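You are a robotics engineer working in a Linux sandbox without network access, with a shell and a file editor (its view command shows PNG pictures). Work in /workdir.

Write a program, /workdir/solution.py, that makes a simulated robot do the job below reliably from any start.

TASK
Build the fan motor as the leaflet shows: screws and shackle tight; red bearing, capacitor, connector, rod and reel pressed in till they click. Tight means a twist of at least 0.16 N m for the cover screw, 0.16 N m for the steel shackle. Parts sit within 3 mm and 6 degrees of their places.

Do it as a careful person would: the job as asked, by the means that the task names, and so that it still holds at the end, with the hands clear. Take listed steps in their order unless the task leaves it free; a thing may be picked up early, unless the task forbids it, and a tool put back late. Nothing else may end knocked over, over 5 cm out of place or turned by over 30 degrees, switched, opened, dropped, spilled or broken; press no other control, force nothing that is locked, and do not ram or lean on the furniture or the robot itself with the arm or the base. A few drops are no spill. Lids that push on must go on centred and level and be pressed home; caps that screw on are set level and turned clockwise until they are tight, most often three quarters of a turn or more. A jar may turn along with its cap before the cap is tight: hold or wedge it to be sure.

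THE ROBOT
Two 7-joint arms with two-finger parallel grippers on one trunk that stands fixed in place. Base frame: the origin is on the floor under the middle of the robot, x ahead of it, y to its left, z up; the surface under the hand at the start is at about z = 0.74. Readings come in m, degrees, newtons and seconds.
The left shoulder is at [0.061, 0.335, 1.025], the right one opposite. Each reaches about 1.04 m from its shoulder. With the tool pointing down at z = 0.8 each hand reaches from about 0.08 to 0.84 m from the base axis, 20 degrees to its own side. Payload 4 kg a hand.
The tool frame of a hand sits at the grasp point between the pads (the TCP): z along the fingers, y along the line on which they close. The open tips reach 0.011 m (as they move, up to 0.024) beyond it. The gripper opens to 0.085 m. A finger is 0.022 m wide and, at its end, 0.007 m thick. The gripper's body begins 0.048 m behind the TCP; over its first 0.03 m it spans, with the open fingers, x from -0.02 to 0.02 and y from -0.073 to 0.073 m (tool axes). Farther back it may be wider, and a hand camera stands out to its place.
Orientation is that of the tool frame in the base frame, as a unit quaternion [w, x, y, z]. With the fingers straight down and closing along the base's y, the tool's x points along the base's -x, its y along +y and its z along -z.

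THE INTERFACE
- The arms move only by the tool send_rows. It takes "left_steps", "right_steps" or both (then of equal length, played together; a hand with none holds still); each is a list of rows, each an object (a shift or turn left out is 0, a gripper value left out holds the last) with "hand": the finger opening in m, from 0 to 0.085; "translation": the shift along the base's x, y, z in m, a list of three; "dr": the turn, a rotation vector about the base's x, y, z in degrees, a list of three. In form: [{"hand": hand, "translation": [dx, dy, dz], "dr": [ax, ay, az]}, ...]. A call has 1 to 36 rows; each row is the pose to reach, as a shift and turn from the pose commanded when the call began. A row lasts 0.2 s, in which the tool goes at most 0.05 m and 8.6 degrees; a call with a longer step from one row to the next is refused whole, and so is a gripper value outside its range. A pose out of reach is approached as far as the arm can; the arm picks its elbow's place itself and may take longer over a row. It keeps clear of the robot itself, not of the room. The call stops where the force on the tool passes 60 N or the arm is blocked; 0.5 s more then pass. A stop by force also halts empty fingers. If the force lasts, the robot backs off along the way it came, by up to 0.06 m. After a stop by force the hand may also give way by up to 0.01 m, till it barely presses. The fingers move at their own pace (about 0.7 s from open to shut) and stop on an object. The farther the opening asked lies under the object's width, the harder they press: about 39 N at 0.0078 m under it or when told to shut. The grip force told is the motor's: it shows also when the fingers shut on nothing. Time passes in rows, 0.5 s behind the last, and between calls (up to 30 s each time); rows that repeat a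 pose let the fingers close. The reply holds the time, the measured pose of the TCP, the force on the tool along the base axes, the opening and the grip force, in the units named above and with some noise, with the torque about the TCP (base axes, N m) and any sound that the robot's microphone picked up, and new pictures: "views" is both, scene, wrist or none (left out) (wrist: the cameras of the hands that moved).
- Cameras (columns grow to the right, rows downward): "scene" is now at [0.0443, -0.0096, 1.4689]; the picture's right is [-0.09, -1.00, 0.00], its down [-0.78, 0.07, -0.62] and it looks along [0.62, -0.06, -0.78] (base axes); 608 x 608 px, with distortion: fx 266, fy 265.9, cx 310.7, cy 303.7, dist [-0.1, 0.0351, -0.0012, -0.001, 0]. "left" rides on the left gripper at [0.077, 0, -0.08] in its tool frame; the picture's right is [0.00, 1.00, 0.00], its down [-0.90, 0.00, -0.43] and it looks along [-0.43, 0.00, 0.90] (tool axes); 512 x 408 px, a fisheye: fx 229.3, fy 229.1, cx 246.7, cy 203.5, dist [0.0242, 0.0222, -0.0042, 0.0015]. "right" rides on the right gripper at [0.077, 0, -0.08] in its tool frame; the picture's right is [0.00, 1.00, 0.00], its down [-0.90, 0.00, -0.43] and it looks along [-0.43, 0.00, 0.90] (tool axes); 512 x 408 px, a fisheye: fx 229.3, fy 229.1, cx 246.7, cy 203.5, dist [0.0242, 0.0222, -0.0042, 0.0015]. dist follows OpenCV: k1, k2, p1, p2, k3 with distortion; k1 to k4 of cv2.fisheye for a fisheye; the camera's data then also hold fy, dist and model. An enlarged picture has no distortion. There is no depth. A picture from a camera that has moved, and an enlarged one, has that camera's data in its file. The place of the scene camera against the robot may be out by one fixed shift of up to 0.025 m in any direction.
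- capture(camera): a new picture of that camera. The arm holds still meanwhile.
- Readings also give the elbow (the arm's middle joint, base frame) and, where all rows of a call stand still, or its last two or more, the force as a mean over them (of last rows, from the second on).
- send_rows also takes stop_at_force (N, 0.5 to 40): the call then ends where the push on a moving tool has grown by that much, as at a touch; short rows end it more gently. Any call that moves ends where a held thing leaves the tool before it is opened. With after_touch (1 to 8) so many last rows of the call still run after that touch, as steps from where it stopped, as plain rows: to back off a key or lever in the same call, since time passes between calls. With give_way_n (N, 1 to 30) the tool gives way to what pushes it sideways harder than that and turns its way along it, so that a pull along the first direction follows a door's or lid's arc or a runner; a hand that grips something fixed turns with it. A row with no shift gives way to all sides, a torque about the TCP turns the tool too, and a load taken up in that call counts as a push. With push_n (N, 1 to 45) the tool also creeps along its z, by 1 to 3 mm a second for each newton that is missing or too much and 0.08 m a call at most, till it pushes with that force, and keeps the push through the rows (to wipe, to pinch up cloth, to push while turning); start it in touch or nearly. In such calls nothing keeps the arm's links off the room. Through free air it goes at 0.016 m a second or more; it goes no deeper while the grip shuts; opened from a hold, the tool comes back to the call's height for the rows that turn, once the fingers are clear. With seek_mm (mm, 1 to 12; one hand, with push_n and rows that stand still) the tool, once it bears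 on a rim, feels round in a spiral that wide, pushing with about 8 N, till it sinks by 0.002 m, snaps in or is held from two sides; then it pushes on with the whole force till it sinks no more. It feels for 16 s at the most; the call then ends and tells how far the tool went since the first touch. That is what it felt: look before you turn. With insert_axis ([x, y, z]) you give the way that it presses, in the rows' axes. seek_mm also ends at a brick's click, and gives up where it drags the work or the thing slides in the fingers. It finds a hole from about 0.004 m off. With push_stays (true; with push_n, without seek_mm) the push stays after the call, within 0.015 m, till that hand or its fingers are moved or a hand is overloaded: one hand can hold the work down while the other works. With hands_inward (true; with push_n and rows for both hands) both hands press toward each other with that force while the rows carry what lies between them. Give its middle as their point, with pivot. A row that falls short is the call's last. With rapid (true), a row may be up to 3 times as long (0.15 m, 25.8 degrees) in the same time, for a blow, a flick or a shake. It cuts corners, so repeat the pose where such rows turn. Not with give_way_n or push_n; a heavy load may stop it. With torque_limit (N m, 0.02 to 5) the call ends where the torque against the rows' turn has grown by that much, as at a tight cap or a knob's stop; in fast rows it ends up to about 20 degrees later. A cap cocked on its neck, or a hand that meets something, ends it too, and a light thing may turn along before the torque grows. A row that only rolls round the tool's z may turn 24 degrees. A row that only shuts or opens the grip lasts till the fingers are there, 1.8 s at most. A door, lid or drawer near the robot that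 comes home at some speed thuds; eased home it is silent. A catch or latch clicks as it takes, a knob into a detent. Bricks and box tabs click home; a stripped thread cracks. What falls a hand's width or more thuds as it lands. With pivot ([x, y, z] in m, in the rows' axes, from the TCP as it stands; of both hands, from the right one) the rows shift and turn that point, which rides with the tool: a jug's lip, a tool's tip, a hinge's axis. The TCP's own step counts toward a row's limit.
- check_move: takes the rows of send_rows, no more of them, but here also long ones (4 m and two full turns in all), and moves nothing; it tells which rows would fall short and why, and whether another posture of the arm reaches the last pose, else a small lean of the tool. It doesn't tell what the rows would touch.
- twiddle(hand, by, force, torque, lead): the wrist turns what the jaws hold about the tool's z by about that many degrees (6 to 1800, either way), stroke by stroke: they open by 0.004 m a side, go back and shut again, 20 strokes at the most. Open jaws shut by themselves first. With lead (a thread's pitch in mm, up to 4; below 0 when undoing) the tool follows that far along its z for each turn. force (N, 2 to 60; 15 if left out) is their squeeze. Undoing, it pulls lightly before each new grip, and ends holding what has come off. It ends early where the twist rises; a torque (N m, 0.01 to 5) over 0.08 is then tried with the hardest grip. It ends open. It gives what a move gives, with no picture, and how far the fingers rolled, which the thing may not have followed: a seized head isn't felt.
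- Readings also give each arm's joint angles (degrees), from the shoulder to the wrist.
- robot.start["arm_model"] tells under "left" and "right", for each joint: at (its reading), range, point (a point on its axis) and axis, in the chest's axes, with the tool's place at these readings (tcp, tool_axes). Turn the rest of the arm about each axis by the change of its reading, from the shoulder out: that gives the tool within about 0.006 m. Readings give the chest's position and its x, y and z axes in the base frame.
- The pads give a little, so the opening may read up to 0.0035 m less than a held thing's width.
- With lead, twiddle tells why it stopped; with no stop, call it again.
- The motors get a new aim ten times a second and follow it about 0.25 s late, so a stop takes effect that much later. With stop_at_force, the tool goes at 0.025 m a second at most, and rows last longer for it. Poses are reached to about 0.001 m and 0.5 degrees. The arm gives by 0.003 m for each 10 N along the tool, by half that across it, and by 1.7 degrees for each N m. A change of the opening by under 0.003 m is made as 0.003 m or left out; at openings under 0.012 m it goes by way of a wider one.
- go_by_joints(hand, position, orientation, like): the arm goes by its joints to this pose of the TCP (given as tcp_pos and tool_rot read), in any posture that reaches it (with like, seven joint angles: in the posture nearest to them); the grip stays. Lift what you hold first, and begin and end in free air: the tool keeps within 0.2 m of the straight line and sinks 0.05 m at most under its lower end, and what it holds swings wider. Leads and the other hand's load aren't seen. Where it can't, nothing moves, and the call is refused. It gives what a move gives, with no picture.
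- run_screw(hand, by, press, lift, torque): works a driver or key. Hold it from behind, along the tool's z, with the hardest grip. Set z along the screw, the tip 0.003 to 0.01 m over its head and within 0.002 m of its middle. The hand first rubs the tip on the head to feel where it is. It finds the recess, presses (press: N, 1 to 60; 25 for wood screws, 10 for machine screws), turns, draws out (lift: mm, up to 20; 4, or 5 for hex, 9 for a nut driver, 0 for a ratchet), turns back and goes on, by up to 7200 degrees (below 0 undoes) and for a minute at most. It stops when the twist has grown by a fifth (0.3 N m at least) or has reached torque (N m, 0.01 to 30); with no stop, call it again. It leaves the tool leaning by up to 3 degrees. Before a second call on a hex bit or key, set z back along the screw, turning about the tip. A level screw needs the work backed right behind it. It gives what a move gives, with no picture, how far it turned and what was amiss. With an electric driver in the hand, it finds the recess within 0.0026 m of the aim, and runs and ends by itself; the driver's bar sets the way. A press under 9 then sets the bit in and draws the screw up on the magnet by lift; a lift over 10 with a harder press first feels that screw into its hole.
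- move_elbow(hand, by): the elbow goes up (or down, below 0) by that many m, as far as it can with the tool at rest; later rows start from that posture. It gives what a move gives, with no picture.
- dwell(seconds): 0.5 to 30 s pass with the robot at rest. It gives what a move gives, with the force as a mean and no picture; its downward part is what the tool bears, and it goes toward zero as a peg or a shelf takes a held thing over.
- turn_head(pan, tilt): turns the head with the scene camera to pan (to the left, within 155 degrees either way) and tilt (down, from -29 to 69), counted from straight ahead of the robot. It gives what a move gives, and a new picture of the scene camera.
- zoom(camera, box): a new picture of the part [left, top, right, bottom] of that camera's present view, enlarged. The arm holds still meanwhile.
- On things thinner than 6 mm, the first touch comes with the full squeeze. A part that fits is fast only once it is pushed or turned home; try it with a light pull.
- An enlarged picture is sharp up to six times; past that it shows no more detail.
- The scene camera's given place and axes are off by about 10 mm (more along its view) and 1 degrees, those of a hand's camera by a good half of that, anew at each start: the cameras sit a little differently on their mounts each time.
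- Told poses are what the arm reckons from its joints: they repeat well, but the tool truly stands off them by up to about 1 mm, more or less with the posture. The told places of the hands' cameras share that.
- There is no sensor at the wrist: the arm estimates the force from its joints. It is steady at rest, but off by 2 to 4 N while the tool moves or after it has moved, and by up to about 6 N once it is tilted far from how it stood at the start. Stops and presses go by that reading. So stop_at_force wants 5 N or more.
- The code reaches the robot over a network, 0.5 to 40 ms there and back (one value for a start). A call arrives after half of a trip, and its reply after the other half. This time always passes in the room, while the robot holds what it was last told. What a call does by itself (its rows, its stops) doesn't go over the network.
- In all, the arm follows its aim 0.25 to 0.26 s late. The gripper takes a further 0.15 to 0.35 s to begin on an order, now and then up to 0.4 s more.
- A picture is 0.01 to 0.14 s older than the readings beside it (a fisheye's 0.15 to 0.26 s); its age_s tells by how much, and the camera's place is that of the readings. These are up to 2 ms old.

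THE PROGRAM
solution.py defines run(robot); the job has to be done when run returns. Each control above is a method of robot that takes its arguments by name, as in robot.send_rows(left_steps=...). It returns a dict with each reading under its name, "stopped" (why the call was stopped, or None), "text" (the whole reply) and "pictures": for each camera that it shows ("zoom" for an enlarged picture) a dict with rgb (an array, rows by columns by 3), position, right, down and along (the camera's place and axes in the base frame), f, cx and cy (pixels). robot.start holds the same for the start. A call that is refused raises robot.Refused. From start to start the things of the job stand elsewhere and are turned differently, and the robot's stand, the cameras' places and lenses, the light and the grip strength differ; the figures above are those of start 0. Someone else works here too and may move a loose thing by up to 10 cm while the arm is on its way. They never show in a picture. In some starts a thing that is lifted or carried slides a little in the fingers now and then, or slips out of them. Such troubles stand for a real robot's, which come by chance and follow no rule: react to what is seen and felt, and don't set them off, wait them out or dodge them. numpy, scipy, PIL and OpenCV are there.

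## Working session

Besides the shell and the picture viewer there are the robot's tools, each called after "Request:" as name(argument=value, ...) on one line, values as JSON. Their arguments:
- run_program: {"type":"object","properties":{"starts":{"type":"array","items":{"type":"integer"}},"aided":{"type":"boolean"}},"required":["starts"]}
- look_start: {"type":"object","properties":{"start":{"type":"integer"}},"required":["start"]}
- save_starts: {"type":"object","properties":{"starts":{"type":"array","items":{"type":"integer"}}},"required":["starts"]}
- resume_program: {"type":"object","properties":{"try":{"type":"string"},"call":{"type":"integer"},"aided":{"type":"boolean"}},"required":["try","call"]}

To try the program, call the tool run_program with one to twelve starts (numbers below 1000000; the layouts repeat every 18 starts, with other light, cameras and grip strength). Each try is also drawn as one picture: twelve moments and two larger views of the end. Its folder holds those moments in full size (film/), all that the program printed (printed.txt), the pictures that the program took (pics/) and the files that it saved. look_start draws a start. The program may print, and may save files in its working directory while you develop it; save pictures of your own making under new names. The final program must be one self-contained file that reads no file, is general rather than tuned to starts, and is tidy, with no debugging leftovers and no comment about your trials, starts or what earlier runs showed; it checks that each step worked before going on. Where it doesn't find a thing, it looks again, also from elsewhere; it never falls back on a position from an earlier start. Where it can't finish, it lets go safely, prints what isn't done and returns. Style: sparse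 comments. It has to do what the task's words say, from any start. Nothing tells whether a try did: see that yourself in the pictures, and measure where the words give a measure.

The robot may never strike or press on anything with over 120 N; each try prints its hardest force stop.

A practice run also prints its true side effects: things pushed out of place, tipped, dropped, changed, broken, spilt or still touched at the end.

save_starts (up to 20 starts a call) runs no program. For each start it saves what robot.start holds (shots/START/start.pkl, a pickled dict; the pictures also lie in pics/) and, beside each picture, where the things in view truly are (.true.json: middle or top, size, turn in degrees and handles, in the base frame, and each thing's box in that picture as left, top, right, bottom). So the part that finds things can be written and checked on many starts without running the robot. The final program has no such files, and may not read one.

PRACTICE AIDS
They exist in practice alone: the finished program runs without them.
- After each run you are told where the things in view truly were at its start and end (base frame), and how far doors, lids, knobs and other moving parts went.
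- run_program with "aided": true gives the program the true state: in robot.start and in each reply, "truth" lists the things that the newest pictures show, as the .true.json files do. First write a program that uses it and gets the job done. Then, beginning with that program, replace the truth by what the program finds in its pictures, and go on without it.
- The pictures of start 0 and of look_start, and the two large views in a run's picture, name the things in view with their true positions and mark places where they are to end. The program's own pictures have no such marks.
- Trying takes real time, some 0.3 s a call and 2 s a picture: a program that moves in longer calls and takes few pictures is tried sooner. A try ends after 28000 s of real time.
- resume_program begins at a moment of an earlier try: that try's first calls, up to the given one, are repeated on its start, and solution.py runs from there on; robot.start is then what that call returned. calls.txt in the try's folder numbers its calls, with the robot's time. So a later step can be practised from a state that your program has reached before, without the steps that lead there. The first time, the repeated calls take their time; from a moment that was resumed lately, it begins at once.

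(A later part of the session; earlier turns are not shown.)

Request:
run_program(starts=[86,87,88,89,90,92,94,95,96,97,102,103], aided=true)

```text
start 86: the program ran to its end; ended at 2616 s after 1540 calls; force stops 0; side effects: none; picture: runs/042_start86/film.png
truly, at the start (base frame, m): rotor ring middle [0.446, 0.395, 0.759], turned 81.0 degrees; copper stator middle [0.604, 0.19, 0.802], turned -90.0 degrees; brass spacer middle [0.678, 0.048, 0.756], turned -42.0 degrees; blue bearing middle [0.351, 0.197, 0.753], turned 81.0 degrees; top motor cover middle [0.572, -0.265, 0.769], turned -90.0 degrees; white bracket middle [0.483, 0.177, 0.762], turned 96.0 degrees; brown canopy middle [0.688, 0.375, 0.787], turned 161.0 degrees; red bearing middle [0.634, 0.075, 0.757], turned -90.0 degrees; cover screw middle [0.444, -0.2, 0.76], turned -90.0 degrees; yellow capacitor middle [0.593, -0.068, 0.76], turned 29.0 degrees; green connector middle [0.659, -0.021, 0.758], turned -3.0 degrees; short down rod middle [0.634, -0.115, 0.821], turned -90.0 degrees; steel shackle middle [0.443, -0.358, 0.766], turned -7.0 degrees; rubber reel middle [0.444, -0.29, 0.769], turned -90.0 degrees; lower motor cover middle [0.477, 0.01, 0.766], turned -90.0 degrees; cross screwdriver middle [0.387, -0.265, 0.767], turned -90.0 degrees
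truly, at the end (base frame, m): rotor ring middle [0.486, 0.012, 0.781], turned 60.0 degrees; copper stator middle [0.485, 0.012, 0.804], turned -104.0 degrees; brass spacer middle [0.485, 0.012, 0.796], turned -48.0 degrees; blue bearing middle [0.486, 0.012, 0.805], turned 53.0 degrees; top motor cover middle [0.479, 0.013, 0.798], turned -94.0 degrees; white bracket middle [0.486, 0.013, 0.82], turned -102.0 degrees; brown canopy middle [0.485, 0.012, 0.855], turned 141.0 degrees; red bearing middle [0.485, 0.012, 0.761], turned -97.0 degrees; cover screw middle [0.4, 0.017, 0.781], turned 42.0 degrees; cover screw middle [0.523, -0.064, 0.781], turned 165.0 degrees; yellow capacitor middle [0.481, -0.012, 0.834], turned -102.0 degrees; green connector middle [0.491, 0.037, 0.83], turned -101.0 degrees; short down rod middle [0.485, 0.012, 0.9], turned -104.0 degrees; steel shackle middle [0.485, 0.012, 0.981], turned -101.0 degrees; rubber reel middle [0.485, 0.012, 0.996], turned -101.0 degrees; cross screwdriver middle [0.384, -0.264, 0.767], turned -90.0 degrees
fitting the screw 2: the screw 2 is no longer where it was
The fan motor is built.
END sim 2615.5 real 5073

start 87: the program ran to its end; ended at 2370 s after 1415 calls; force stops 0; side effects: none; picture: runs/042_start87/film.png
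truly, at the start (base frame, m): rotor ring middle [0.504, 0.41, 0.759], turned -90.0 degrees; copper stator middle [0.654, 0.29, 0.802], turned -90.0 degrees; brass spacer middle [0.716, -0.055, 0.756], turned -3.0 degrees; blue bearing middle [0.721, 0.154, 0.757], turned -147.0 degrees; top motor cover middle [0.622, -0.165, 0.769], turned -90.0 degrees; white bracket middle [0.484, 0.26, 0.763], turned -90.0 degrees; brown canopy middle [0.663, 0.484, 0.791], turned -176.0 degrees; red bearing middle [0.653, 0.192, 0.757], turned 115.0 degrees; cover screw middle [0.494, -0.135, 0.76], turned -90.0 degrees; yellow capacitor middle [0.721, 0.041, 0.76], turned 1.0 degrees; green connector middle [0.594, -0.011, 0.758], turned -160.0 degrees; short down rod middle [0.684, -0.015, 0.821], turned -90.0 degrees; steel shackle middle [0.494, -0.245, 0.777], turned -90.0 degrees; rubber reel middle [0.494, -0.19, 0.769], turned -90.0 degrees; cross screwdriver middle [0.437, -0.165, 0.767], turned -90.0 degrees; lower motor cover middle [0.526, 0.11, 0.766], turned -90.0 degrees
truly, at the end (base frame, m): rotor ring middle [0.534, 0.108, 0.781], turned -95.0 degrees; copper stator middle [0.534, 0.109, 0.804], turned -110.0 degrees; blue bearing middle [0.534, 0.11, 0.805], turned -171.0 degrees; top motor cover middle [0.527, 0.11, 0.798], turned -95.0 degrees; white bracket middle [0.534, 0.11, 0.82], turned -110.0 degrees; brown canopy middle [0.534, 0.109, 0.855], turned 158.0 degrees; red bearing middle [0.534, 0.11, 0.761], turned 107.0 degrees; cover screw middle [0.45, 0.117, 0.781], turned 41.0 degrees; cover screw middle [0.571, 0.033, 0.781], turned 120.0 degrees; yellow capacitor middle [0.526, 0.086, 0.834], turned 70.0 degrees; green connector middle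 [0.543, 0.133, 0.83], turned -110.0 degrees; short down rod middle [0.534, 0.109, 0.9], turned -97.0 degrees; steel shackle middle [0.534, 0.109, 0.981], turned 70.0 degrees; rubber reel middle [0.534, 0.109, 0.996], turned -108.0 degrees; cross screwdriver middle [0.438, -0.167, 0.767], turned -90.0 degrees
The fan motor is built.
END sim 2369.7 real 4648

start 88: the program ran to its end; ended at 2364 s after 1480 calls; force stops 0; side effects: none; picture: runs/042_start88/film.png
truly, at the start (base frame, m): rotor ring middle [0.554, 0.26, 0.759], turned -90.0 degrees; copper stator middle [0.704, 0.14, 0.802], turned -90.0 degrees; brass spacer middle [0.778, 0.023, 0.756], turned 94.0 degrees; blue bearing middle [0.702, -0.048, 0.757], turned -136.0 degrees; top motor cover middle [0.672, -0.315, 0.769], turned -90.0 degrees; white bracket middle [0.534, 0.11, 0.763], turned -90.0 degrees; brown canopy middle [0.716, 0.348, 0.791], turned 116.0 degrees; red bearing middle [0.734, 0.025, 0.757], turned -90.0 degrees; cover screw middle [0.464, -0.07, 0.756], turned 102.0 degrees; yellow capacitor middle [0.561, -0.179, 0.76], turned 24.0 degrees; green connector middle [0.678, -0.192, 0.758], turned 105.0 degrees; short down rod middle [0.734, -0.165, 0.821], turned -90.0 degrees; steel shackle middle [0.544, -0.395, 0.777], turned -90.0 degrees; rubber reel middle [0.544, -0.34, 0.769], turned -90.0 degrees; cross screwdriver middle [0.487, -0.315, 0.767], turned -90.0 degrees; lower motor cover middle [0.577, -0.04, 0.766], turned -90.0 degrees
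truly, at the end (base frame, m): rotor ring middle [0.585, -0.041, 0.781], turned -90.0 degrees; copper stator middle [0.585, -0.041, 0.804], turned -91.0 degrees; brass spacer middle [0.585, -0.041, 0.796], turned 53.0 degrees; top motor cover middle [0.577, -0.041, 0.798], turned -92.0 degrees; white bracket middle [0.584, -0.04, 0.82], turned -104.0 degrees; brown canopy middle [0.716, 0.348, 0.791], turned 116.0 degrees; red bearing middle [0.585, -0.04, 0.761], turned -94.0 degrees; cover screw middle [0.624, -0.115, 0.781], turned -17.0 degrees; yellow capacitor middle [0.578, -0.065, 0.834], turned -104.0 degrees; green connector middle [0.59, -0.017, 0.83], turned -104.0 degrees; short down rod middle [0.58, 0.229, 0.764], turned -179.0 degrees; steel shackle middle [0.544, -0.395, 0.777], turned -90.0 degrees; rubber reel middle [0.544, -0.34, 0.769], turned -90.0 degrees; cross screwdriver middle [0.49, -0.318, 0.767], turned -89.0 degrees
fitting the connector: the left arm stopped: stopped in row 3 (left hand): the held thing left the tool; the commanded pose is now the measured one
fitting the rod: the rod has left the fingers
Giving up: fitting the rod did not succeed. Not fitted: rod, canopy, shackle, reel. Not tight: nothing.
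END sim 2364.3 real 4249

start 89: the program ran to its end; ended at 2182 s after 1289 calls; force stops 0; side effects: none; picture: runs/042_start89/film.png
truly, at the start (base frame, m): rotor ring middle [0.451, 0.248, 0.759], turned -91.0 degrees; copper stator middle [0.604, 0.09, 0.802], turned -90.0 degrees; brass spacer middle [0.411, -0.231, 0.756], turned 16.0 degrees; blue bearing middle [0.602, -0.104, 0.757], turned 108.0 degrees; top motor cover middle [0.572, -0.365, 0.769], turned -90.0 degrees; white bracket middle [0.477, 0.1, 0.762], turned -106.0 degrees; brown canopy middle [0.639, 0.253, 0.791], turned -88.0 degrees; red bearing middle [0.634, -0.025, 0.757], turned -90.0 degrees; cover screw middle [0.444, -0.3, 0.76], turned -90.0 degrees; cover screw middle [0.444, -0.335, 0.76], turned -90.0 degrees; yellow capacitor middle [0.53, -0.227, 0.76], turned 26.0 degrees; green connector middle [0.351, -0.003, 0.754], turned -180.0 degrees; short down rod middle [0.634, -0.215, 0.821], turned -90.0 degrees; steel shackle middle [0.444, -0.445, 0.777], turned -90.0 degrees; rubber reel middle [0.444, -0.39, 0.769], turned -90.0 degrees; cross screwdriver middle [0.387, -0.365, 0.767], turned -90.0 degrees
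truly, at the end (base frame, m): rotor ring middle [0.485, -0.091, 0.781], turned -123.0 degrees; copper stator middle [0.485, -0.09, 0.804], turned -111.0 degrees; brass spacer middle [0.486, -0.09, 0.796], turned -20.0 degrees; blue bearing middle [0.486, -0.09, 0.805], turned 89.0 degrees; top motor cover middle [0.478, -0.09, 0.798], turned -93.0 degrees; white bracket middle [0.486, -0.09, 0.82], turned -110.0 degrees; brown canopy middle [0.486, -0.09, 0.855], turned -107.0 degrees; red bearing middle [0.485, -0.09, 0.761], turned -95.0 degrees; cover screw middle [0.524, -0.166, 0.781], turned 103.0 degrees; cover screw middle [0.532, -0.019, 0.781], turned 118.0 degrees; cover screw middle [0.4, -0.086, 0.781], turned 68.0 degrees; yellow capacitor middle [0.477, -0.114, 0.834], turned 70.0 degrees; green connector middle [0.494, -0.067, 0.83], turned -111.0 degrees; short down rod middle [0.485, -0.09, 0.9], turned -110.0 degrees; steel shackle middle [0.485, -0.09, 0.981], turned -111.0 degrees; rubber reel middle [0.485, -0.09, 0.996], turned -112.0 degrees
fitting the red bearing: the fingers did not close on the red bearing
fitting the capacitor: the right arm stopped: stopped in row 5 (right hand): the held thing left the tool; the commanded pose is now the measured one
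The fan motor is built.
END sim 2182.4 real 4323

start 90: the program ran to its end; ended at 2396 s after 1414 calls; force stops 0; side effects: none; picture: runs/042_start90/film.png
truly, at the start (base frame, m): rotor ring middle [0.413, 0.305, 0.758], turned 176.0 degrees; copper stator middle [0.554, 0.09, 0.802], turned -90.0 degrees; brass spacer middle [0.501, -0.206, 0.756], turned -141.0 degrees; blue bearing middle [0.6, -0.09, 0.757], turned 28.0 degrees; top motor cover middle [0.522, -0.365, 0.769], turned -90.0 degrees; white bracket middle [0.384, 0.06, 0.763], turned -90.0 degrees; brown canopy middle [0.6, 0.229, 0.791], turned 13.0 degrees; red bearing middle [0.584, -0.025, 0.757], turned -90.0 degrees; cover screw middle [0.416, -0.443, 0.755], turned -64.0 degrees; cover screw middle [0.417, -0.5, 0.743], turned 8.0 degrees; yellow capacitor middle [0.55, -0.121, 0.76], turned 25.0 degrees; green connector middle [0.325, -0.217, 0.758], turned 89.0 degrees; short down rod middle [0.584, -0.215, 0.821], turned -90.0 degrees; steel shackle middle [0.47, -0.511, 0.755], turned 175.0 degrees; rubber reel middle [0.394, -0.39, 0.769], turned -90.0 degrees; cross screwdriver middle [0.337, -0.365, 0.767], turned -90.0 degrees
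truly, at the end (base frame, m): rotor ring middle [0.434, -0.089, 0.781], turned 177.0 degrees; copper stator middle [0.436, -0.09, 0.804], turned -94.0 degrees; brass spacer middle [0.435, -0.09, 0.796], turned -141.0 degrees; blue bearing middle [0.435, -0.09, 0.805], turned 27.0 degrees; top motor cover middle [0.427, -0.089, 0.798], turned -93.0 degrees; white bracket middle [0.435, -0.09, 0.82], turned -90.0 degrees; brown canopy middle [0.435, -0.09, 0.855], turned 9.0 degrees; red bearing middle [0.435, -0.09, 0.761], turned -92.0 degrees; cover screw middle [0.474, -0.166, 0.781], turned 107.0 degrees; cover screw middle [0.35, -0.085, 0.781], turned -139.0 degrees; yellow capacitor middle [0.435, -0.115, 0.834], turned -90.0 degrees; green connector middle [0.435, -0.065, 0.83], turned -88.0 degrees; short down rod middle [0.436, -0.09, 0.9], turned -94.0 degrees; steel shackle middle [0.436, -0.09, 0.981], turned 93.0 degrees; rubber reel middle [0.436, -0.09, 0.996], turned -86.0 degrees; cross screwdriver middle [0.34, -0.365, 0.767], turned -88.0 degrees
The fan motor is built.
END sim 2395.9 real 4681

start 92: the program ran to its end; ended at 2402 s after 1504 calls; force stops 0; side effects: none; picture: runs/042_start92/film.png
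truly, at the start (base frame, m): rotor ring middle [0.402, 0.412, 0.759], turned -92.0 degrees; copper stator middle [0.554, 0.24, 0.802], turned -90.0 degrees; brass spacer middle [0.581, 0.033, 0.756], turned 170.0 degrees; blue bearing middle [0.516, -0.062, 0.757], turned -59.0 degrees; top motor cover middle [0.522, -0.215, 0.769], turned -90.0 degrees; white bracket middle [0.384, 0.21, 0.763], turned -90.0 degrees; brown canopy middle [0.571, 0.406, 0.791], turned 26.0 degrees; red bearing middle [0.584, 0.125, 0.757], turned -90.0 degrees; cover screw middle [0.316, 0.048, 0.756], turned 126.0 degrees; cover screw middle [0.419, -0.174, 0.756], turned 77.0 degrees; cover screw middle [0.496, -0.323, 0.756], turned -144.0 degrees; yellow capacitor middle [0.659, -0.024, 0.753], turned 4.0 degrees; green connector middle [0.386, -0.092, 0.758], turned 78.0 degrees; short down rod middle [0.584, -0.065, 0.821], turned -90.0 degrees; steel shackle middle [0.394, -0.295, 0.777], turned -90.0 degrees; rubber reel middle [0.394, -0.24, 0.769], turned -90.0 degrees
truly, at the end (base frame, m): rotor ring middle [0.435, 0.061, 0.781], turned -124.0 degrees; copper stator middle [0.435, 0.061, 0.804], turned -96.0 degrees; brass spacer middle [0.435, 0.061, 0.796], turned 162.0 degrees; blue bearing middle [0.435, 0.061, 0.805], turned -77.0 degrees; top motor cover middle [0.428, 0.061, 0.798], turned -91.0 degrees; white bracket middle [0.435, 0.061, 0.82], turned -93.0 degrees; brown canopy middle [0.435, 0.061, 0.855], turned 22.0 degrees; red bearing middle [0.435, 0.061, 0.761], turned -122.0 degrees; cover screw middle [0.35, 0.063, 0.781], turned -113.0 degrees; cover screw middle [0.479, 0.134, 0.781], turned -125.0 degrees; cover screw middle [0.476, -0.013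, 0.781], turned 108.0 degrees; yellow capacitor middle [0.434, 0.036, 0.834], turned -94.0 degrees; green connector middle [0.437, 0.086, 0.83], turned -93.0 degrees; short down rod middle [0.435, 0.061, 0.9], turned -95.0 degrees; steel shackle middle [0.435, 0.061, 0.981], turned -97.0 degrees; rubber reel middle [0.435, 0.061, 0.996], turned -98.0 degrees
fitting the cover: the cover is no longer where it was
fitting the screw 2: the right arm stopped: stopped in row 3 (right hand): the held thing left the tool; the commanded pose is now the measured one
fitting the rod: the right arm stopped: stopped in row 6 (right hand): the held thing left the tool; the commanded pose is now the measured one
The fan motor is built.
END sim 2402.2 real 4643

start 94: the program ran to its end; ended at 2850 s after 1704 calls; force stops 0; side effects: none; picture: runs/042_start94/film.png
truly, at the start (base frame, m): rotor ring middle [0.313, 0.253, 0.759], turned 78.0 degrees; copper stator middle [0.504, 0.09, 0.802], turned -90.0 degrees; brass spacer middle [0.602, -0.19, 0.744], turned -54.0 degrees; blue bearing middle [0.496, -0.168, 0.757], turned 15.0 degrees; top motor cover middle [0.472, -0.365, 0.769], turned -90.0 degrees; white bracket middle [0.334, 0.06, 0.763], turned -90.0 degrees; brown canopy middle [0.532, 0.228, 0.791], turned -177.0 degrees; red bearing middle [0.534, -0.025, 0.757], turned -90.0 degrees; cover screw middle [0.252, -0.234, 0.748], turned -175.0 degrees; cover screw middle [0.352, -0.367, 0.755], turned -156.0 degrees; cover screw middle [0.313, -0.499, 0.743], turned -33.0 degrees; yellow capacitor middle [0.491, -0.102, 0.76], turned 32.0 degrees; green connector middle [0.261, -0.155, 0.758], turned 180.0 degrees; short down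 rod middle [0.534, -0.215, 0.821], turned -90.0 degrees; steel shackle middle [0.344, -0.445, 0.777], turned -90.0 degrees; rubber reel middle [0.418, -0.539, 0.757], turned -178.0 degrees
truly, at the end (base frame, m): rotor ring middle [0.385, -0.088, 0.781], turned 46.0 degrees; copper stator middle [0.384, -0.088, 0.804], turned -87.0 degrees; brass spacer middle [0.385, -0.088, 0.796], turned -111.0 degrees; blue bearing middle [0.385, -0.088, 0.805], turned 3.0 degrees; top motor cover middle [0.377, -0.087, 0.798], turned -94.0 degrees; white bracket middle [0.384, -0.088, 0.82], turned -103.0 degrees; brown canopy middle [0.384, -0.089, 0.855], turned 173.0 degrees; red bearing middle [0.385, -0.089, 0.761], turned -97.0 degrees; cover screw middle [0.422, -0.165, 0.781], turned -29.0 degrees; cover screw middle [0.432, -0.018, 0.781], turned -105.0 degrees; cover screw middle [0.3, -0.083, 0.781], turned 10.0 degrees; yellow capacitor middle [0.379, -0.113, 0.834], turned -103.0 degrees; green connector middle [0.39, -0.064, 0.83], turned 78.0 degrees; short down rod middle [0.384, -0.088, 0.9], turned -105.0 degrees; steel shackle middle [0.384, -0.088, 0.981], turned 79.0 degrees; rubber reel middle [0.384, -0.088, 0.996], turned -100.0 degrees
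fitting the screw 2: the left arm stopped: stopped in row 8 (left hand): the held thing left the tool; the commanded pose is now the measured one
fitting the screw 3: the fingers did not close on the screw 3
fitting the screw 3: the right arm stopped: stopped in row 15 (right hand): the held thing left the tool; the commanded pose is now the measured one
The fan motor is built.
END sim 2849.7 real 5503

start 95: the program ran to its end; ended at 2428 s after 1479 calls; force stops 0; side effects: none; picture: runs/042_start95/film.png
truly, at the start (base frame, m): rotor ring middle [0.452, 0.385, 0.759], turned 18.0 degrees; copper stator middle [0.604, 0.19, 0.802], turned -90.0 degrees; brass spacer middle [0.705, -0.123, 0.744], turned -83.0 degrees; blue bearing middle [0.446, -0.109, 0.757], turned -82.0 degrees; top motor cover middle [0.571, -0.265, 0.769], turned -90.0 degrees; white bracket middle [0.439, 0.167, 0.763], turned 92.0 degrees; brown canopy middle [0.674, 0.408, 0.786], turned 76.0 degrees; red bearing middle [0.476, 0.249, 0.757], turned 101.0 degrees; cover screw middle [0.444, -0.2, 0.76], turned -90.0 degrees; yellow capacitor middle [0.627, 0.005, 0.76], turned 32.0 degrees; green connector middle [0.341, 0.033, 0.749], turned -169.0 degrees; short down rod middle [0.634, -0.115, 0.821], turned -90.0 degrees; steel shackle middle [0.528, -0.413, 0.755], turned 173.0 degrees; rubber reel middle [0.444, -0.29, 0.769], turned -90.0 degrees; cross screwdriver middle [0.387, -0.265, 0.767], turned -90.0 degrees; lower motor cover middle [0.477, 0.01, 0.766], turned -90.0 degrees
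truly, at the end (base frame, m): rotor ring middle [0.485, 0.012, 0.781], turned 20.0 degrees; copper stator middle [0.485, 0.011, 0.804], turned -94.0 degrees; brass spacer middle [0.486, 0.012, 0.796], turned -142.0 degrees; blue bearing middle [0.485, 0.012, 0.805], turned -93.0 degrees; top motor cover middle [0.477, 0.012, 0.798], turned -91.0 degrees; white bracket middle [0.485, 0.011, 0.82], turned -93.0 degrees; brown canopy middle [0.485, 0.011, 0.855], turned 64.0 degrees; red bearing middle [0.485, 0.012, 0.761], turned 96.0 degrees; cover screw middle [0.4, 0.013, 0.781], turned 74.0 degrees; cover screw middle [0.526, -0.063, 0.781], turned 118.0 degrees; yellow capacitor middle [0.484, -0.014, 0.834], turned 86.0 degrees; green connector middle [0.487, 0.036, 0.83], turned 88.0 degrees; short down rod middle [0.485, 0.011, 0.9], turned -47.0 degrees; steel shackle middle [0.485, 0.011, 0.981], turned 87.0 degrees; rubber reel middle [0.485, 0.011, 0.996], turned -92.0 degrees; cross screwdriver middle [0.384, -0.264, 0.764], turned -92.0 degrees
tightening the screws: the screwdriver is not where it was in the fingers
fitting the capacitor: the left arm stopped: stopped in row 4 (left hand): the held thing left the tool; the commanded pose is now the measured one
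fitting the capacitor: the left arm stopped: stopped in row 6 (left hand): the held thing left the tool; the commanded pose is now the measured one
The fan motor is built.
END sim 2427.6 real 4823

start 96: the program ran to its end; ended at 2341 s after 1410 calls; force stops 0; side effects: none; picture: runs/042_start96/film.png
truly, at the start (base frame, m): rotor ring middle [0.423, 0.22, 0.759], turned 17.0 degrees; copper stator middle [0.604, 0.09, 0.802], turned -90.0 degrees; brass spacer middle [0.591, -0.186, 0.756], turned -87.0 degrees; blue bearing middle [0.67, -0.142, 0.757], turned -67.0 degrees; top motor cover middle [0.572, -0.365, 0.769], turned -90.0 degrees; white bracket middle [0.434, 0.06, 0.763], turned -90.0 degrees; brown canopy middle [0.66, 0.315, 0.786], turned -11.0 degrees; red bearing middle [0.634, -0.025, 0.757], turned -90.0 degrees; cover screw middle [0.351, -0.145, 0.743], turned -78.0 degrees; cover screw middle [0.444, -0.3, 0.76], turned -90.0 degrees; cover screw middle [0.444, -0.335, 0.76], turned -90.0 degrees; yellow capacitor middle [0.345, -0.075, 0.748], turned 107.0 degrees; green connector middle [0.337, 0.006, 0.749], turned -167.0 degrees; short down rod middle [0.634, -0.215, 0.821], turned -90.0 degrees; steel shackle middle [0.449, -0.463, 0.766], turned -40.0 degrees; rubber reel middle [0.444, -0.39, 0.769], turned -90.0 degrees
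truly, at the end (base frame, m): rotor ring middle [0.485, -0.088, 0.781], turned 31.0 degrees; copper stator middle [0.485, -0.088, 0.804], turned -94.0 degrees; brass spacer middle [0.485, -0.088, 0.796], turned -94.0 degrees; blue bearing middle [0.485, -0.088, 0.805], turned -34.0 degrees; top motor cover middle [0.478, -0.087, 0.798], turned -92.0 degrees; white bracket middle [0.485, -0.088, 0.82], turned -92.0 degrees; brown canopy middle [0.485, -0.089, 0.855], turned -31.0 degrees; red bearing middle [0.485, -0.088, 0.761], turned -92.0 degrees; cover screw middle [0.524, -0.164, 0.781], turned 74.0 degrees; cover screw middle [0.53, -0.017, 0.781], turned 132.0 degrees; cover screw middle [0.4, -0.085, 0.781], turned 91.0 degrees; yellow capacitor middle [0.484, -0.113, 0.834], turned -93.0 degrees; green connector middle [0.486, -0.063, 0.83], turned 89.0 degrees; short down rod middle [0.485, -0.088, 0.9], turned -94.0 degrees; steel shackle middle [0.484, -0.088, 0.981], turned -89.0 degrees; rubber reel middle [0.484, -0.088, 0.996], turned -88.0 degrees
fitting the ring: the left arm stopped: stopped in row 4 (left hand): the held thing left the tool; the commanded pose is now the measured one
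fitting the shackle: the right arm stopped: stopped in row 4 (right hand): the held thing left the tool; the commanded pose is now the measured one
The fan motor is built.
END sim 2341.0 real 4764

start 97: the program ran to its end; ended at 2159 s after 1311 calls; force stops 0; side effects: none; picture: runs/042_start97/film.png
truly, at the start (base frame, m): rotor ring middle [0.392, 0.387, 0.759], turned -5.0 degrees; copper stator middle [0.573, 0.193, 0.802], turned 167.0 degrees; brass spacer middle [0.422, -0.148, 0.756], turned -164.0 degrees; blue bearing middle [0.531, -0.133, 0.757], turned 17.0 degrees; top motor cover middle [0.521, -0.265, 0.769], turned -90.0 degrees; white bracket middle [0.384, 0.16, 0.763], turned -90.0 degrees; brown canopy middle [0.564, 0.335, 0.791], turned -90.0 degrees; red bearing middle [0.584, 0.075, 0.757], turned -90.0 degrees; cover screw middle [0.295, -0.36, 0.743], turned 157.0 degrees; cover screw middle [0.394, -0.2, 0.76], turned -90.0 degrees; cover screw middle [0.394, -0.235, 0.76], turned -90.0 degrees; yellow capacitor middle [0.38, -0.127, 0.76], turned 25.0 degrees; green connector middle [0.297, -0.08, 0.753], turned 163.0 degrees; short down rod middle [0.584, -0.115, 0.821], turned -90.0 degrees; steel shackle middle [0.394, -0.345, 0.777], turned -90.0 degrees; rubber reel middle [0.394, -0.29, 0.769], turned -90.0 degrees
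truly, at the end (base frame, m): rotor ring middle [0.435, 0.011, 0.781], turned -7.0 degrees; copper stator middle [0.435, 0.011, 0.804], turned 169.0 degrees; brass spacer middle [0.435, 0.011, 0.796], turned -149.0 degrees; blue bearing middle [0.435, 0.011, 0.805], turned 52.0 degrees; top motor cover middle [0.427, 0.012, 0.798], turned -91.0 degrees; white bracket middle [0.435, 0.011, 0.82], turned -84.0 degrees; brown canopy middle [0.435, 0.01, 0.855], turned -87.0 degrees; red bearing middle [0.435, 0.011, 0.761], turned -99.0 degrees; cover screw middle [0.476, -0.064, 0.781], turned 140.0 degrees; cover screw middle [0.479, 0.083, 0.781], turned 16.0 degrees; cover screw middle [0.35, 0.012, 0.781], turned 59.0 degrees; yellow capacitor middle [0.438, -0.014, 0.834], turned -85.0 degrees; green connector middle [0.432, 0.035, 0.83], turned 96.0 degrees; short down rod middle [0.435, 0.011, 0.9], turned -87.0 degrees; steel shackle middle [0.435, 0.011, 0.981], turned 92.0 degrees; rubber reel middle [0.435, 0.011, 0.996], turned -86.0 degrees
fitting the ring: the left arm stopped: stopped in row 5 (left hand): the held thing left the tool; the commanded pose is now the measured one
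fitting the screw 3: the screw 3 is no longer where it was
The fan motor is built.
END sim 2158.8 real 4356

start 102: the program ran to its end; ended at 2429 s after 1478 calls; force stops 0; side effects: none; picture: runs/042_start102/film.png
truly, at the start (base frame, m): rotor ring middle [0.354, 0.31, 0.759], turned -90.0 degrees; copper stator middle [0.504, 0.19, 0.802], turned -90.0 degrees; brass spacer middle [0.516, -0.066, 0.756], turned -119.0 degrees; blue bearing middle [0.534, 0.01, 0.757], turned -90.0 degrees; top motor cover middle [0.472, -0.265, 0.769], turned -90.0 degrees; white bracket middle [0.334, 0.16, 0.763], turned -90.0 degrees; brown canopy middle [0.531, 0.366, 0.791], turned -173.0 degrees; red bearing middle [0.531, 0.09, 0.757], turned 72.0 degrees; cover screw middle [0.272, 0.053, 0.755], turned 62.0 degrees; cover screw middle [0.475, -0.371, 0.755], turned -82.0 degrees; cover screw middle [0.383, -0.389, 0.748], turned -121.0 degrees; yellow capacitor middle [0.454, -0.14, 0.76], turned 23.0 degrees; green connector middle [0.244, -0.016, 0.749], turned -176.0 degrees; short down rod middle [0.534, -0.115, 0.821], turned -90.0 degrees; steel shackle middle [0.344, -0.345, 0.777], turned -90.0 degrees; rubber reel middle [0.344, -0.29, 0.769], turned -90.0 degrees
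truly, at the end (base frame, m): rotor ring middle [0.385, 0.012, 0.781], turned -90.0 degrees; copper stator middle [0.385, 0.011, 0.804], turned -102.0 degrees; brass spacer middle [0.385, 0.011, 0.796], turned -95.0 degrees; blue bearing middle [0.385, 0.011, 0.805], turned -95.0 degrees; top motor cover middle [0.378, 0.012, 0.798], turned -92.0 degrees; white bracket middle [0.385, 0.012, 0.82], turned -95.0 degrees; brown canopy middle [0.385, 0.012, 0.855], turned -175.0 degrees; red bearing middle [0.385, 0.011, 0.761], turned 61.0 degrees; cover screw middle [0.3, 0.014, 0.781], turned 122.0 degrees; cover screw middle [0.43, 0.084, 0.781], turned -136.0 degrees; cover screw middle [0.425, -0.063, 0.781], turned 94.0 degrees; yellow capacitor middle [0.383, -0.013, 0.834], turned 85.0 degrees; green connector middle [0.387, 0.036, 0.83], turned -95.0 degrees; short down rod middle [0.385, 0.011, 0.9], turned -96.0 degrees; steel shackle middle [0.385, 0.011, 0.981], turned 86.0 degrees; rubber reel middle [0.385, 0.011, 0.996], turned -95.0 degrees
The fan motor is built.
END sim 2429.0 real 4577

start 103: the program ran to its end; ended at 2337 s after 1396 calls; force stops 0; side effects: none; picture: runs/042_start103/film.png
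truly, at the start (base frame, m): rotor ring middle [0.365, 0.433, 0.759], turned 130.0 degrees; copper stator middle [0.554, 0.24, 0.802], turned -90.0 degrees; brass spacer middle [0.574, -0.021, 0.756], turned -2.0 degrees; blue bearing middle [0.584, 0.06, 0.757], turned -90.0 degrees; top motor cover middle [0.522, -0.215, 0.769], turned -90.0 degrees; white bracket middle [0.428, 0.22, 0.762], turned -5.0 degrees; brown canopy middle [0.596, 0.394, 0.791], turned -168.0 degrees; red bearing middle [0.584, 0.125, 0.757], turned -90.0 degrees; cover screw middle [0.502, -0.087, 0.755], turned 72.0 degrees; cover screw middle [0.394, -0.15, 0.76], turned -90.0 degrees; cover screw middle [0.394, -0.185, 0.76], turned -90.0 degrees; yellow capacitor middle [0.3, -0.024, 0.756], turned -180.0 degrees; green connector middle [0.364, -0.065, 0.761], turned -90.0 degrees; short down rod middle [0.584, -0.065, 0.821], turned -90.0 degrees; steel shackle middle [0.503, -0.337, 0.764], turned -179.0 degrees; rubber reel middle [0.394, -0.24, 0.769], turned -90.0 degrees
truly, at the end (base frame, m): rotor ring middle [0.434, 0.059, 0.781], turned 79.0 degrees; copper stator middle [0.434, 0.06, 0.804], turned -124.0 degrees; brass spacer middle [0.435, 0.06, 0.796], turned -39.0 degrees; blue bearing middle [0.434, 0.06, 0.805], turned -106.0 degrees; top motor cover middle [0.427, 0.06, 0.798], turned -91.0 degrees; white bracket middle [0.435, 0.06, 0.82], turned -109.0 degrees; brown canopy middle [0.435, 0.06, 0.855], turned 168.0 degrees; red bearing middle [0.435, 0.06, 0.761], turned -94.0 degrees; cover screw middle [0.478, 0.133, 0.781], turned -166.0 degrees; cover screw middle [0.35, 0.061, 0.781], turned 49.0 degrees; cover screw middle [0.476, -0.014, 0.781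], turned 151.0 degrees; yellow capacitor middle [0.426, 0.036, 0.834], turned -108.0 degrees; green connector middle [0.442, 0.083, 0.83], turned -109.0 degrees; short down rod middle [0.434, 0.06, 0.9], turned -109.0 degrees; steel shackle middle [0.434, 0.06, 0.981], turned 71.0 degrees; rubber reel middle [0.434, 0.06, 0.996], turned -108.0 degrees
fitting the stator: the left arm stopped: stopped in row 7 (left hand): the held thing left the tool; the commanded pose is now the measured one
The fan motor is built.
END sim 2337.0 real 4581
```

```bash
cd /workdir; ls; wc -l src/*.py; grep -n -E "==|plan|TROUBLE|left the|missed" runs/042_start88/log.txt | tail -60 | cut -c1-260
```

```text
dev
pics
runs
shots
solution.py
src
start0
   219 src/a_geom.py
   120 src/b_parts.py
   252 src/c_vision.py
   251 src/d_arm.py
   119 src/e_bench.py
   258 src/f_find.py
   287 src/g_plan.py
   237 src/h_look.py
   229 src/i_hands.py
   507 src/j_job.py
  2479 total
209:718s c480 k103 == fitting the screw 2
214:723s c485 k105 == fitting the screw 3
218:736s c493 k107 plan screw 3 left False 16.30 [-20.4  -5.6  11.8] [ 0. -0. -1.] [ 0. -0. -1.] [609.6 193.6 755.2]
227:768s c514 k111 == fitting the screw 3
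231:773s c521 k113 plan screw 3 left True 9.00 [-16.4   0.   29.7] [ 0.4  0.7 -0.6] [-0.2 -0.4 -0.9] [626.7  29.7 778.9]
246:833s c564 k121 == fitting the screw 3
251:839s c570 k123 == tightening the screws
254:853s c579 k125 plan driver left True [np.int64(0), np.int64(30)] [ 0.  -0.3 -1. ]
327:1485s c796 k149 == laying the screwdriver back
334:1527s c823 k152 == laying the screwdriver back
337:1539s c831 k154 == fitting the bracket
341:1550s c839 k156 plan bracket left True 23.20 [ 0.  0. 34.] [ 0. -0. -1.] [-0. -0. -1.] [584.3 -43.3 811.9]
351:1590s c864 k161 == fitting the bracket
355:1596s c870 k163 == fitting the connector
359:1610s c879 k165 plan connector right False 28.00 [ 0.  22.9 -6.3] [ 0.3 -0.6 -0.8] [ 0.   0.6 -0.8] [599.  181.8 759.4]
366:1653s c908 k168 == fitting the connector
370:1665s c919 k170 plan connector left False 28.00 [ -0.  -19.9  28. ] [-0.  -0.8 -0.6] [-0.  -0.6 -0.8] [599.  191.  752.9]
374:1692s c936 k172     STOP stopped in row 3 (left hand): the held thing left the tool; the commanded pose is now the measured one
375:1692s c936 k172 TROUBLE fitting the connector the left arm stopped: stopped in row 3 (left hand): the held thing left the tool; the commanded pose is now the measured one
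376:1693s c937 k172 == fitting the connector
381:1700s c948 k174 plan connector left False 28.00 [ -0.  -19.9  28. ] [-0.  -0.8 -0.6] [ 0.3  0.6 -0.8] [599.  191.  752.9]
388:1740s c976 k177 == fitting the connector
392:1748s c985 k179 plan connector left True 28.00 [ 0.   0.  30.3] [ 0.  0. -1.] [ 0.  0. -1.] [584.7 -17.8 821.1]
405:1796s c1018 k184 == fitting the connector
410:1802s c1024 k186 == fitting the capacitor
414:1814s c1032 k188 plan capacitor right False 36.00 [ -0.  -17.6  13. ] [-0.1 -0.  -1. ] [-0.  0. -1.] [ 631.  -187.9  761.4]
421:1836s c1048 k191 == fitting the capacitor
425:1842s c1056 k193 plan capacitor right False 36.00 [ -0.  -18.5  32.4] [-0.   0.6 -0.8] [ 0.   0.8 -0.6] [ 631.  -201.   752.9]
432:1874s c1079 k196 == fitting the capacitor
436:1883s c1088 k198 plan capacitor right True 36.00 [ 0.   0.  30.6] [ 0.  0. -1.] [-0. -0. -1.] [583.  -67.7 821.1]
448:1922s c1114 k203 == fitting the capacitor
453:1929s c1120 k205 == fitting the rod
457:1934s c1127 k207 plan rod right True 20.50 [  0.    0.  118.7] [ 0.  0. -1.] [-0. -0. -1.] [583.6 -42.7 831.3]
463:1954s c1141 k211 TROUBLE fitting the rod the rod has left the fingers
464:1956s c1143 k211 == fitting the rod
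471:1978s c1162 k217 plan rod left False 20.50 [16.6  0.  98.9] [ 0.1 -0.2 -1. ] [ 0.  -0.3 -1. ] [580.9 299.4 768.1]
478:2007s c1181 k220 == fitting the rod
482:2013s c1189 k222 plan rod left False 20.50 [ 17.7   0.  105. ] [-0.   0.1 -1. ] [-0.  0. -1.] [580.9 299.4 768.1]
489:2033s c1205 k225 == fitting the rod
493:2038s c1212 k227 plan rod left False 20.50 [ 17.7   0.  105. ] [ 0.   0.1 -1. ] [-0.  0. -1.] [580.9 299.4 768.1]
500:2063s c1230 k230 == fitting the rod
504:2068s c1237 k232 plan rod left False 20.50 [ 20.7   0.  105. ] [ 0.   0.1 -1. ] [-0.  0. -1.] [579.9 299.4 768.1]
511:2093s c1255 k235 == fitting the rod
515:2099s c1262 k237 plan rod left False 20.50 [ 20.7   0.  105. ] [ 0.   0.1 -1. ] [-0.  0. -1.] [579.9 299.4 768.1]
522:2121s c1279 k240 == fitting the rod
526:2126s c1286 k242 plan rod left False 20.50 [ 20.7   0.  105. ] [ 0.   0.1 -1. ] [-0.  0. -1.] [579.9 299.4 768.1]
533:2147s c1302 k245 == fitting the rod
537:2152s c1309 k247 plan rod left False 20.50 [ 17.7   0.  105. ] [ 0.   0.1 -1. ] [-0.  0. -1.] [579.9 299.4 768.1]
544:2177s c1327 k250 == fitting the rod
548:2182s c1334 k252 plan rod left False 20.50 [ 20.7   0.  105. ] [ 0.   0.1 -1. ] [-0.  0. -1.] [579.9 299.4 768.1]
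555:2207s c1352 k255 == fitting the rod
559:2212s c1359 k257 plan rod left False 20.50 [ 17.7   0.  105. ] [ 0.   0.1 -1. ] [-0.  0. -1.] [579.9 299.4 768.1]
566:2237s c1377 k260 == fitting the rod
570:2243s c1384 k262 plan rod left False 20.50 [ 20.7   0.  105. ] [ 0.   0.1 -1. ] [-0.  0. -1.] [579.9 299.4 768.1]
577:2267s c1402 k265 == fitting the rod
581:2273s c1409 k267 plan rod left False 20.50 [ 17.7   0.  105. ] [ 0.   0.1 -1. ] [-0.  0. -1.] [579.9 299.4 768.1]
588:2298s c1427 k270 == fitting the rod
592:2303s c1434 k272 plan rod left False 20.50 [ 17.7   0.  105. ] [ 0.   0.1 -1. ] [-0.  0. -1.] [579.9 299.4 768.1]
599:2328s c1452 k275 == fitting the rod
603:2333s c1459 k277 plan rod left False 20.50 [ 17.7   0.  105. ] [ 0.   0.1 -1. ] [-0.  0. -1.] [579.9 299.4 768.1]
```

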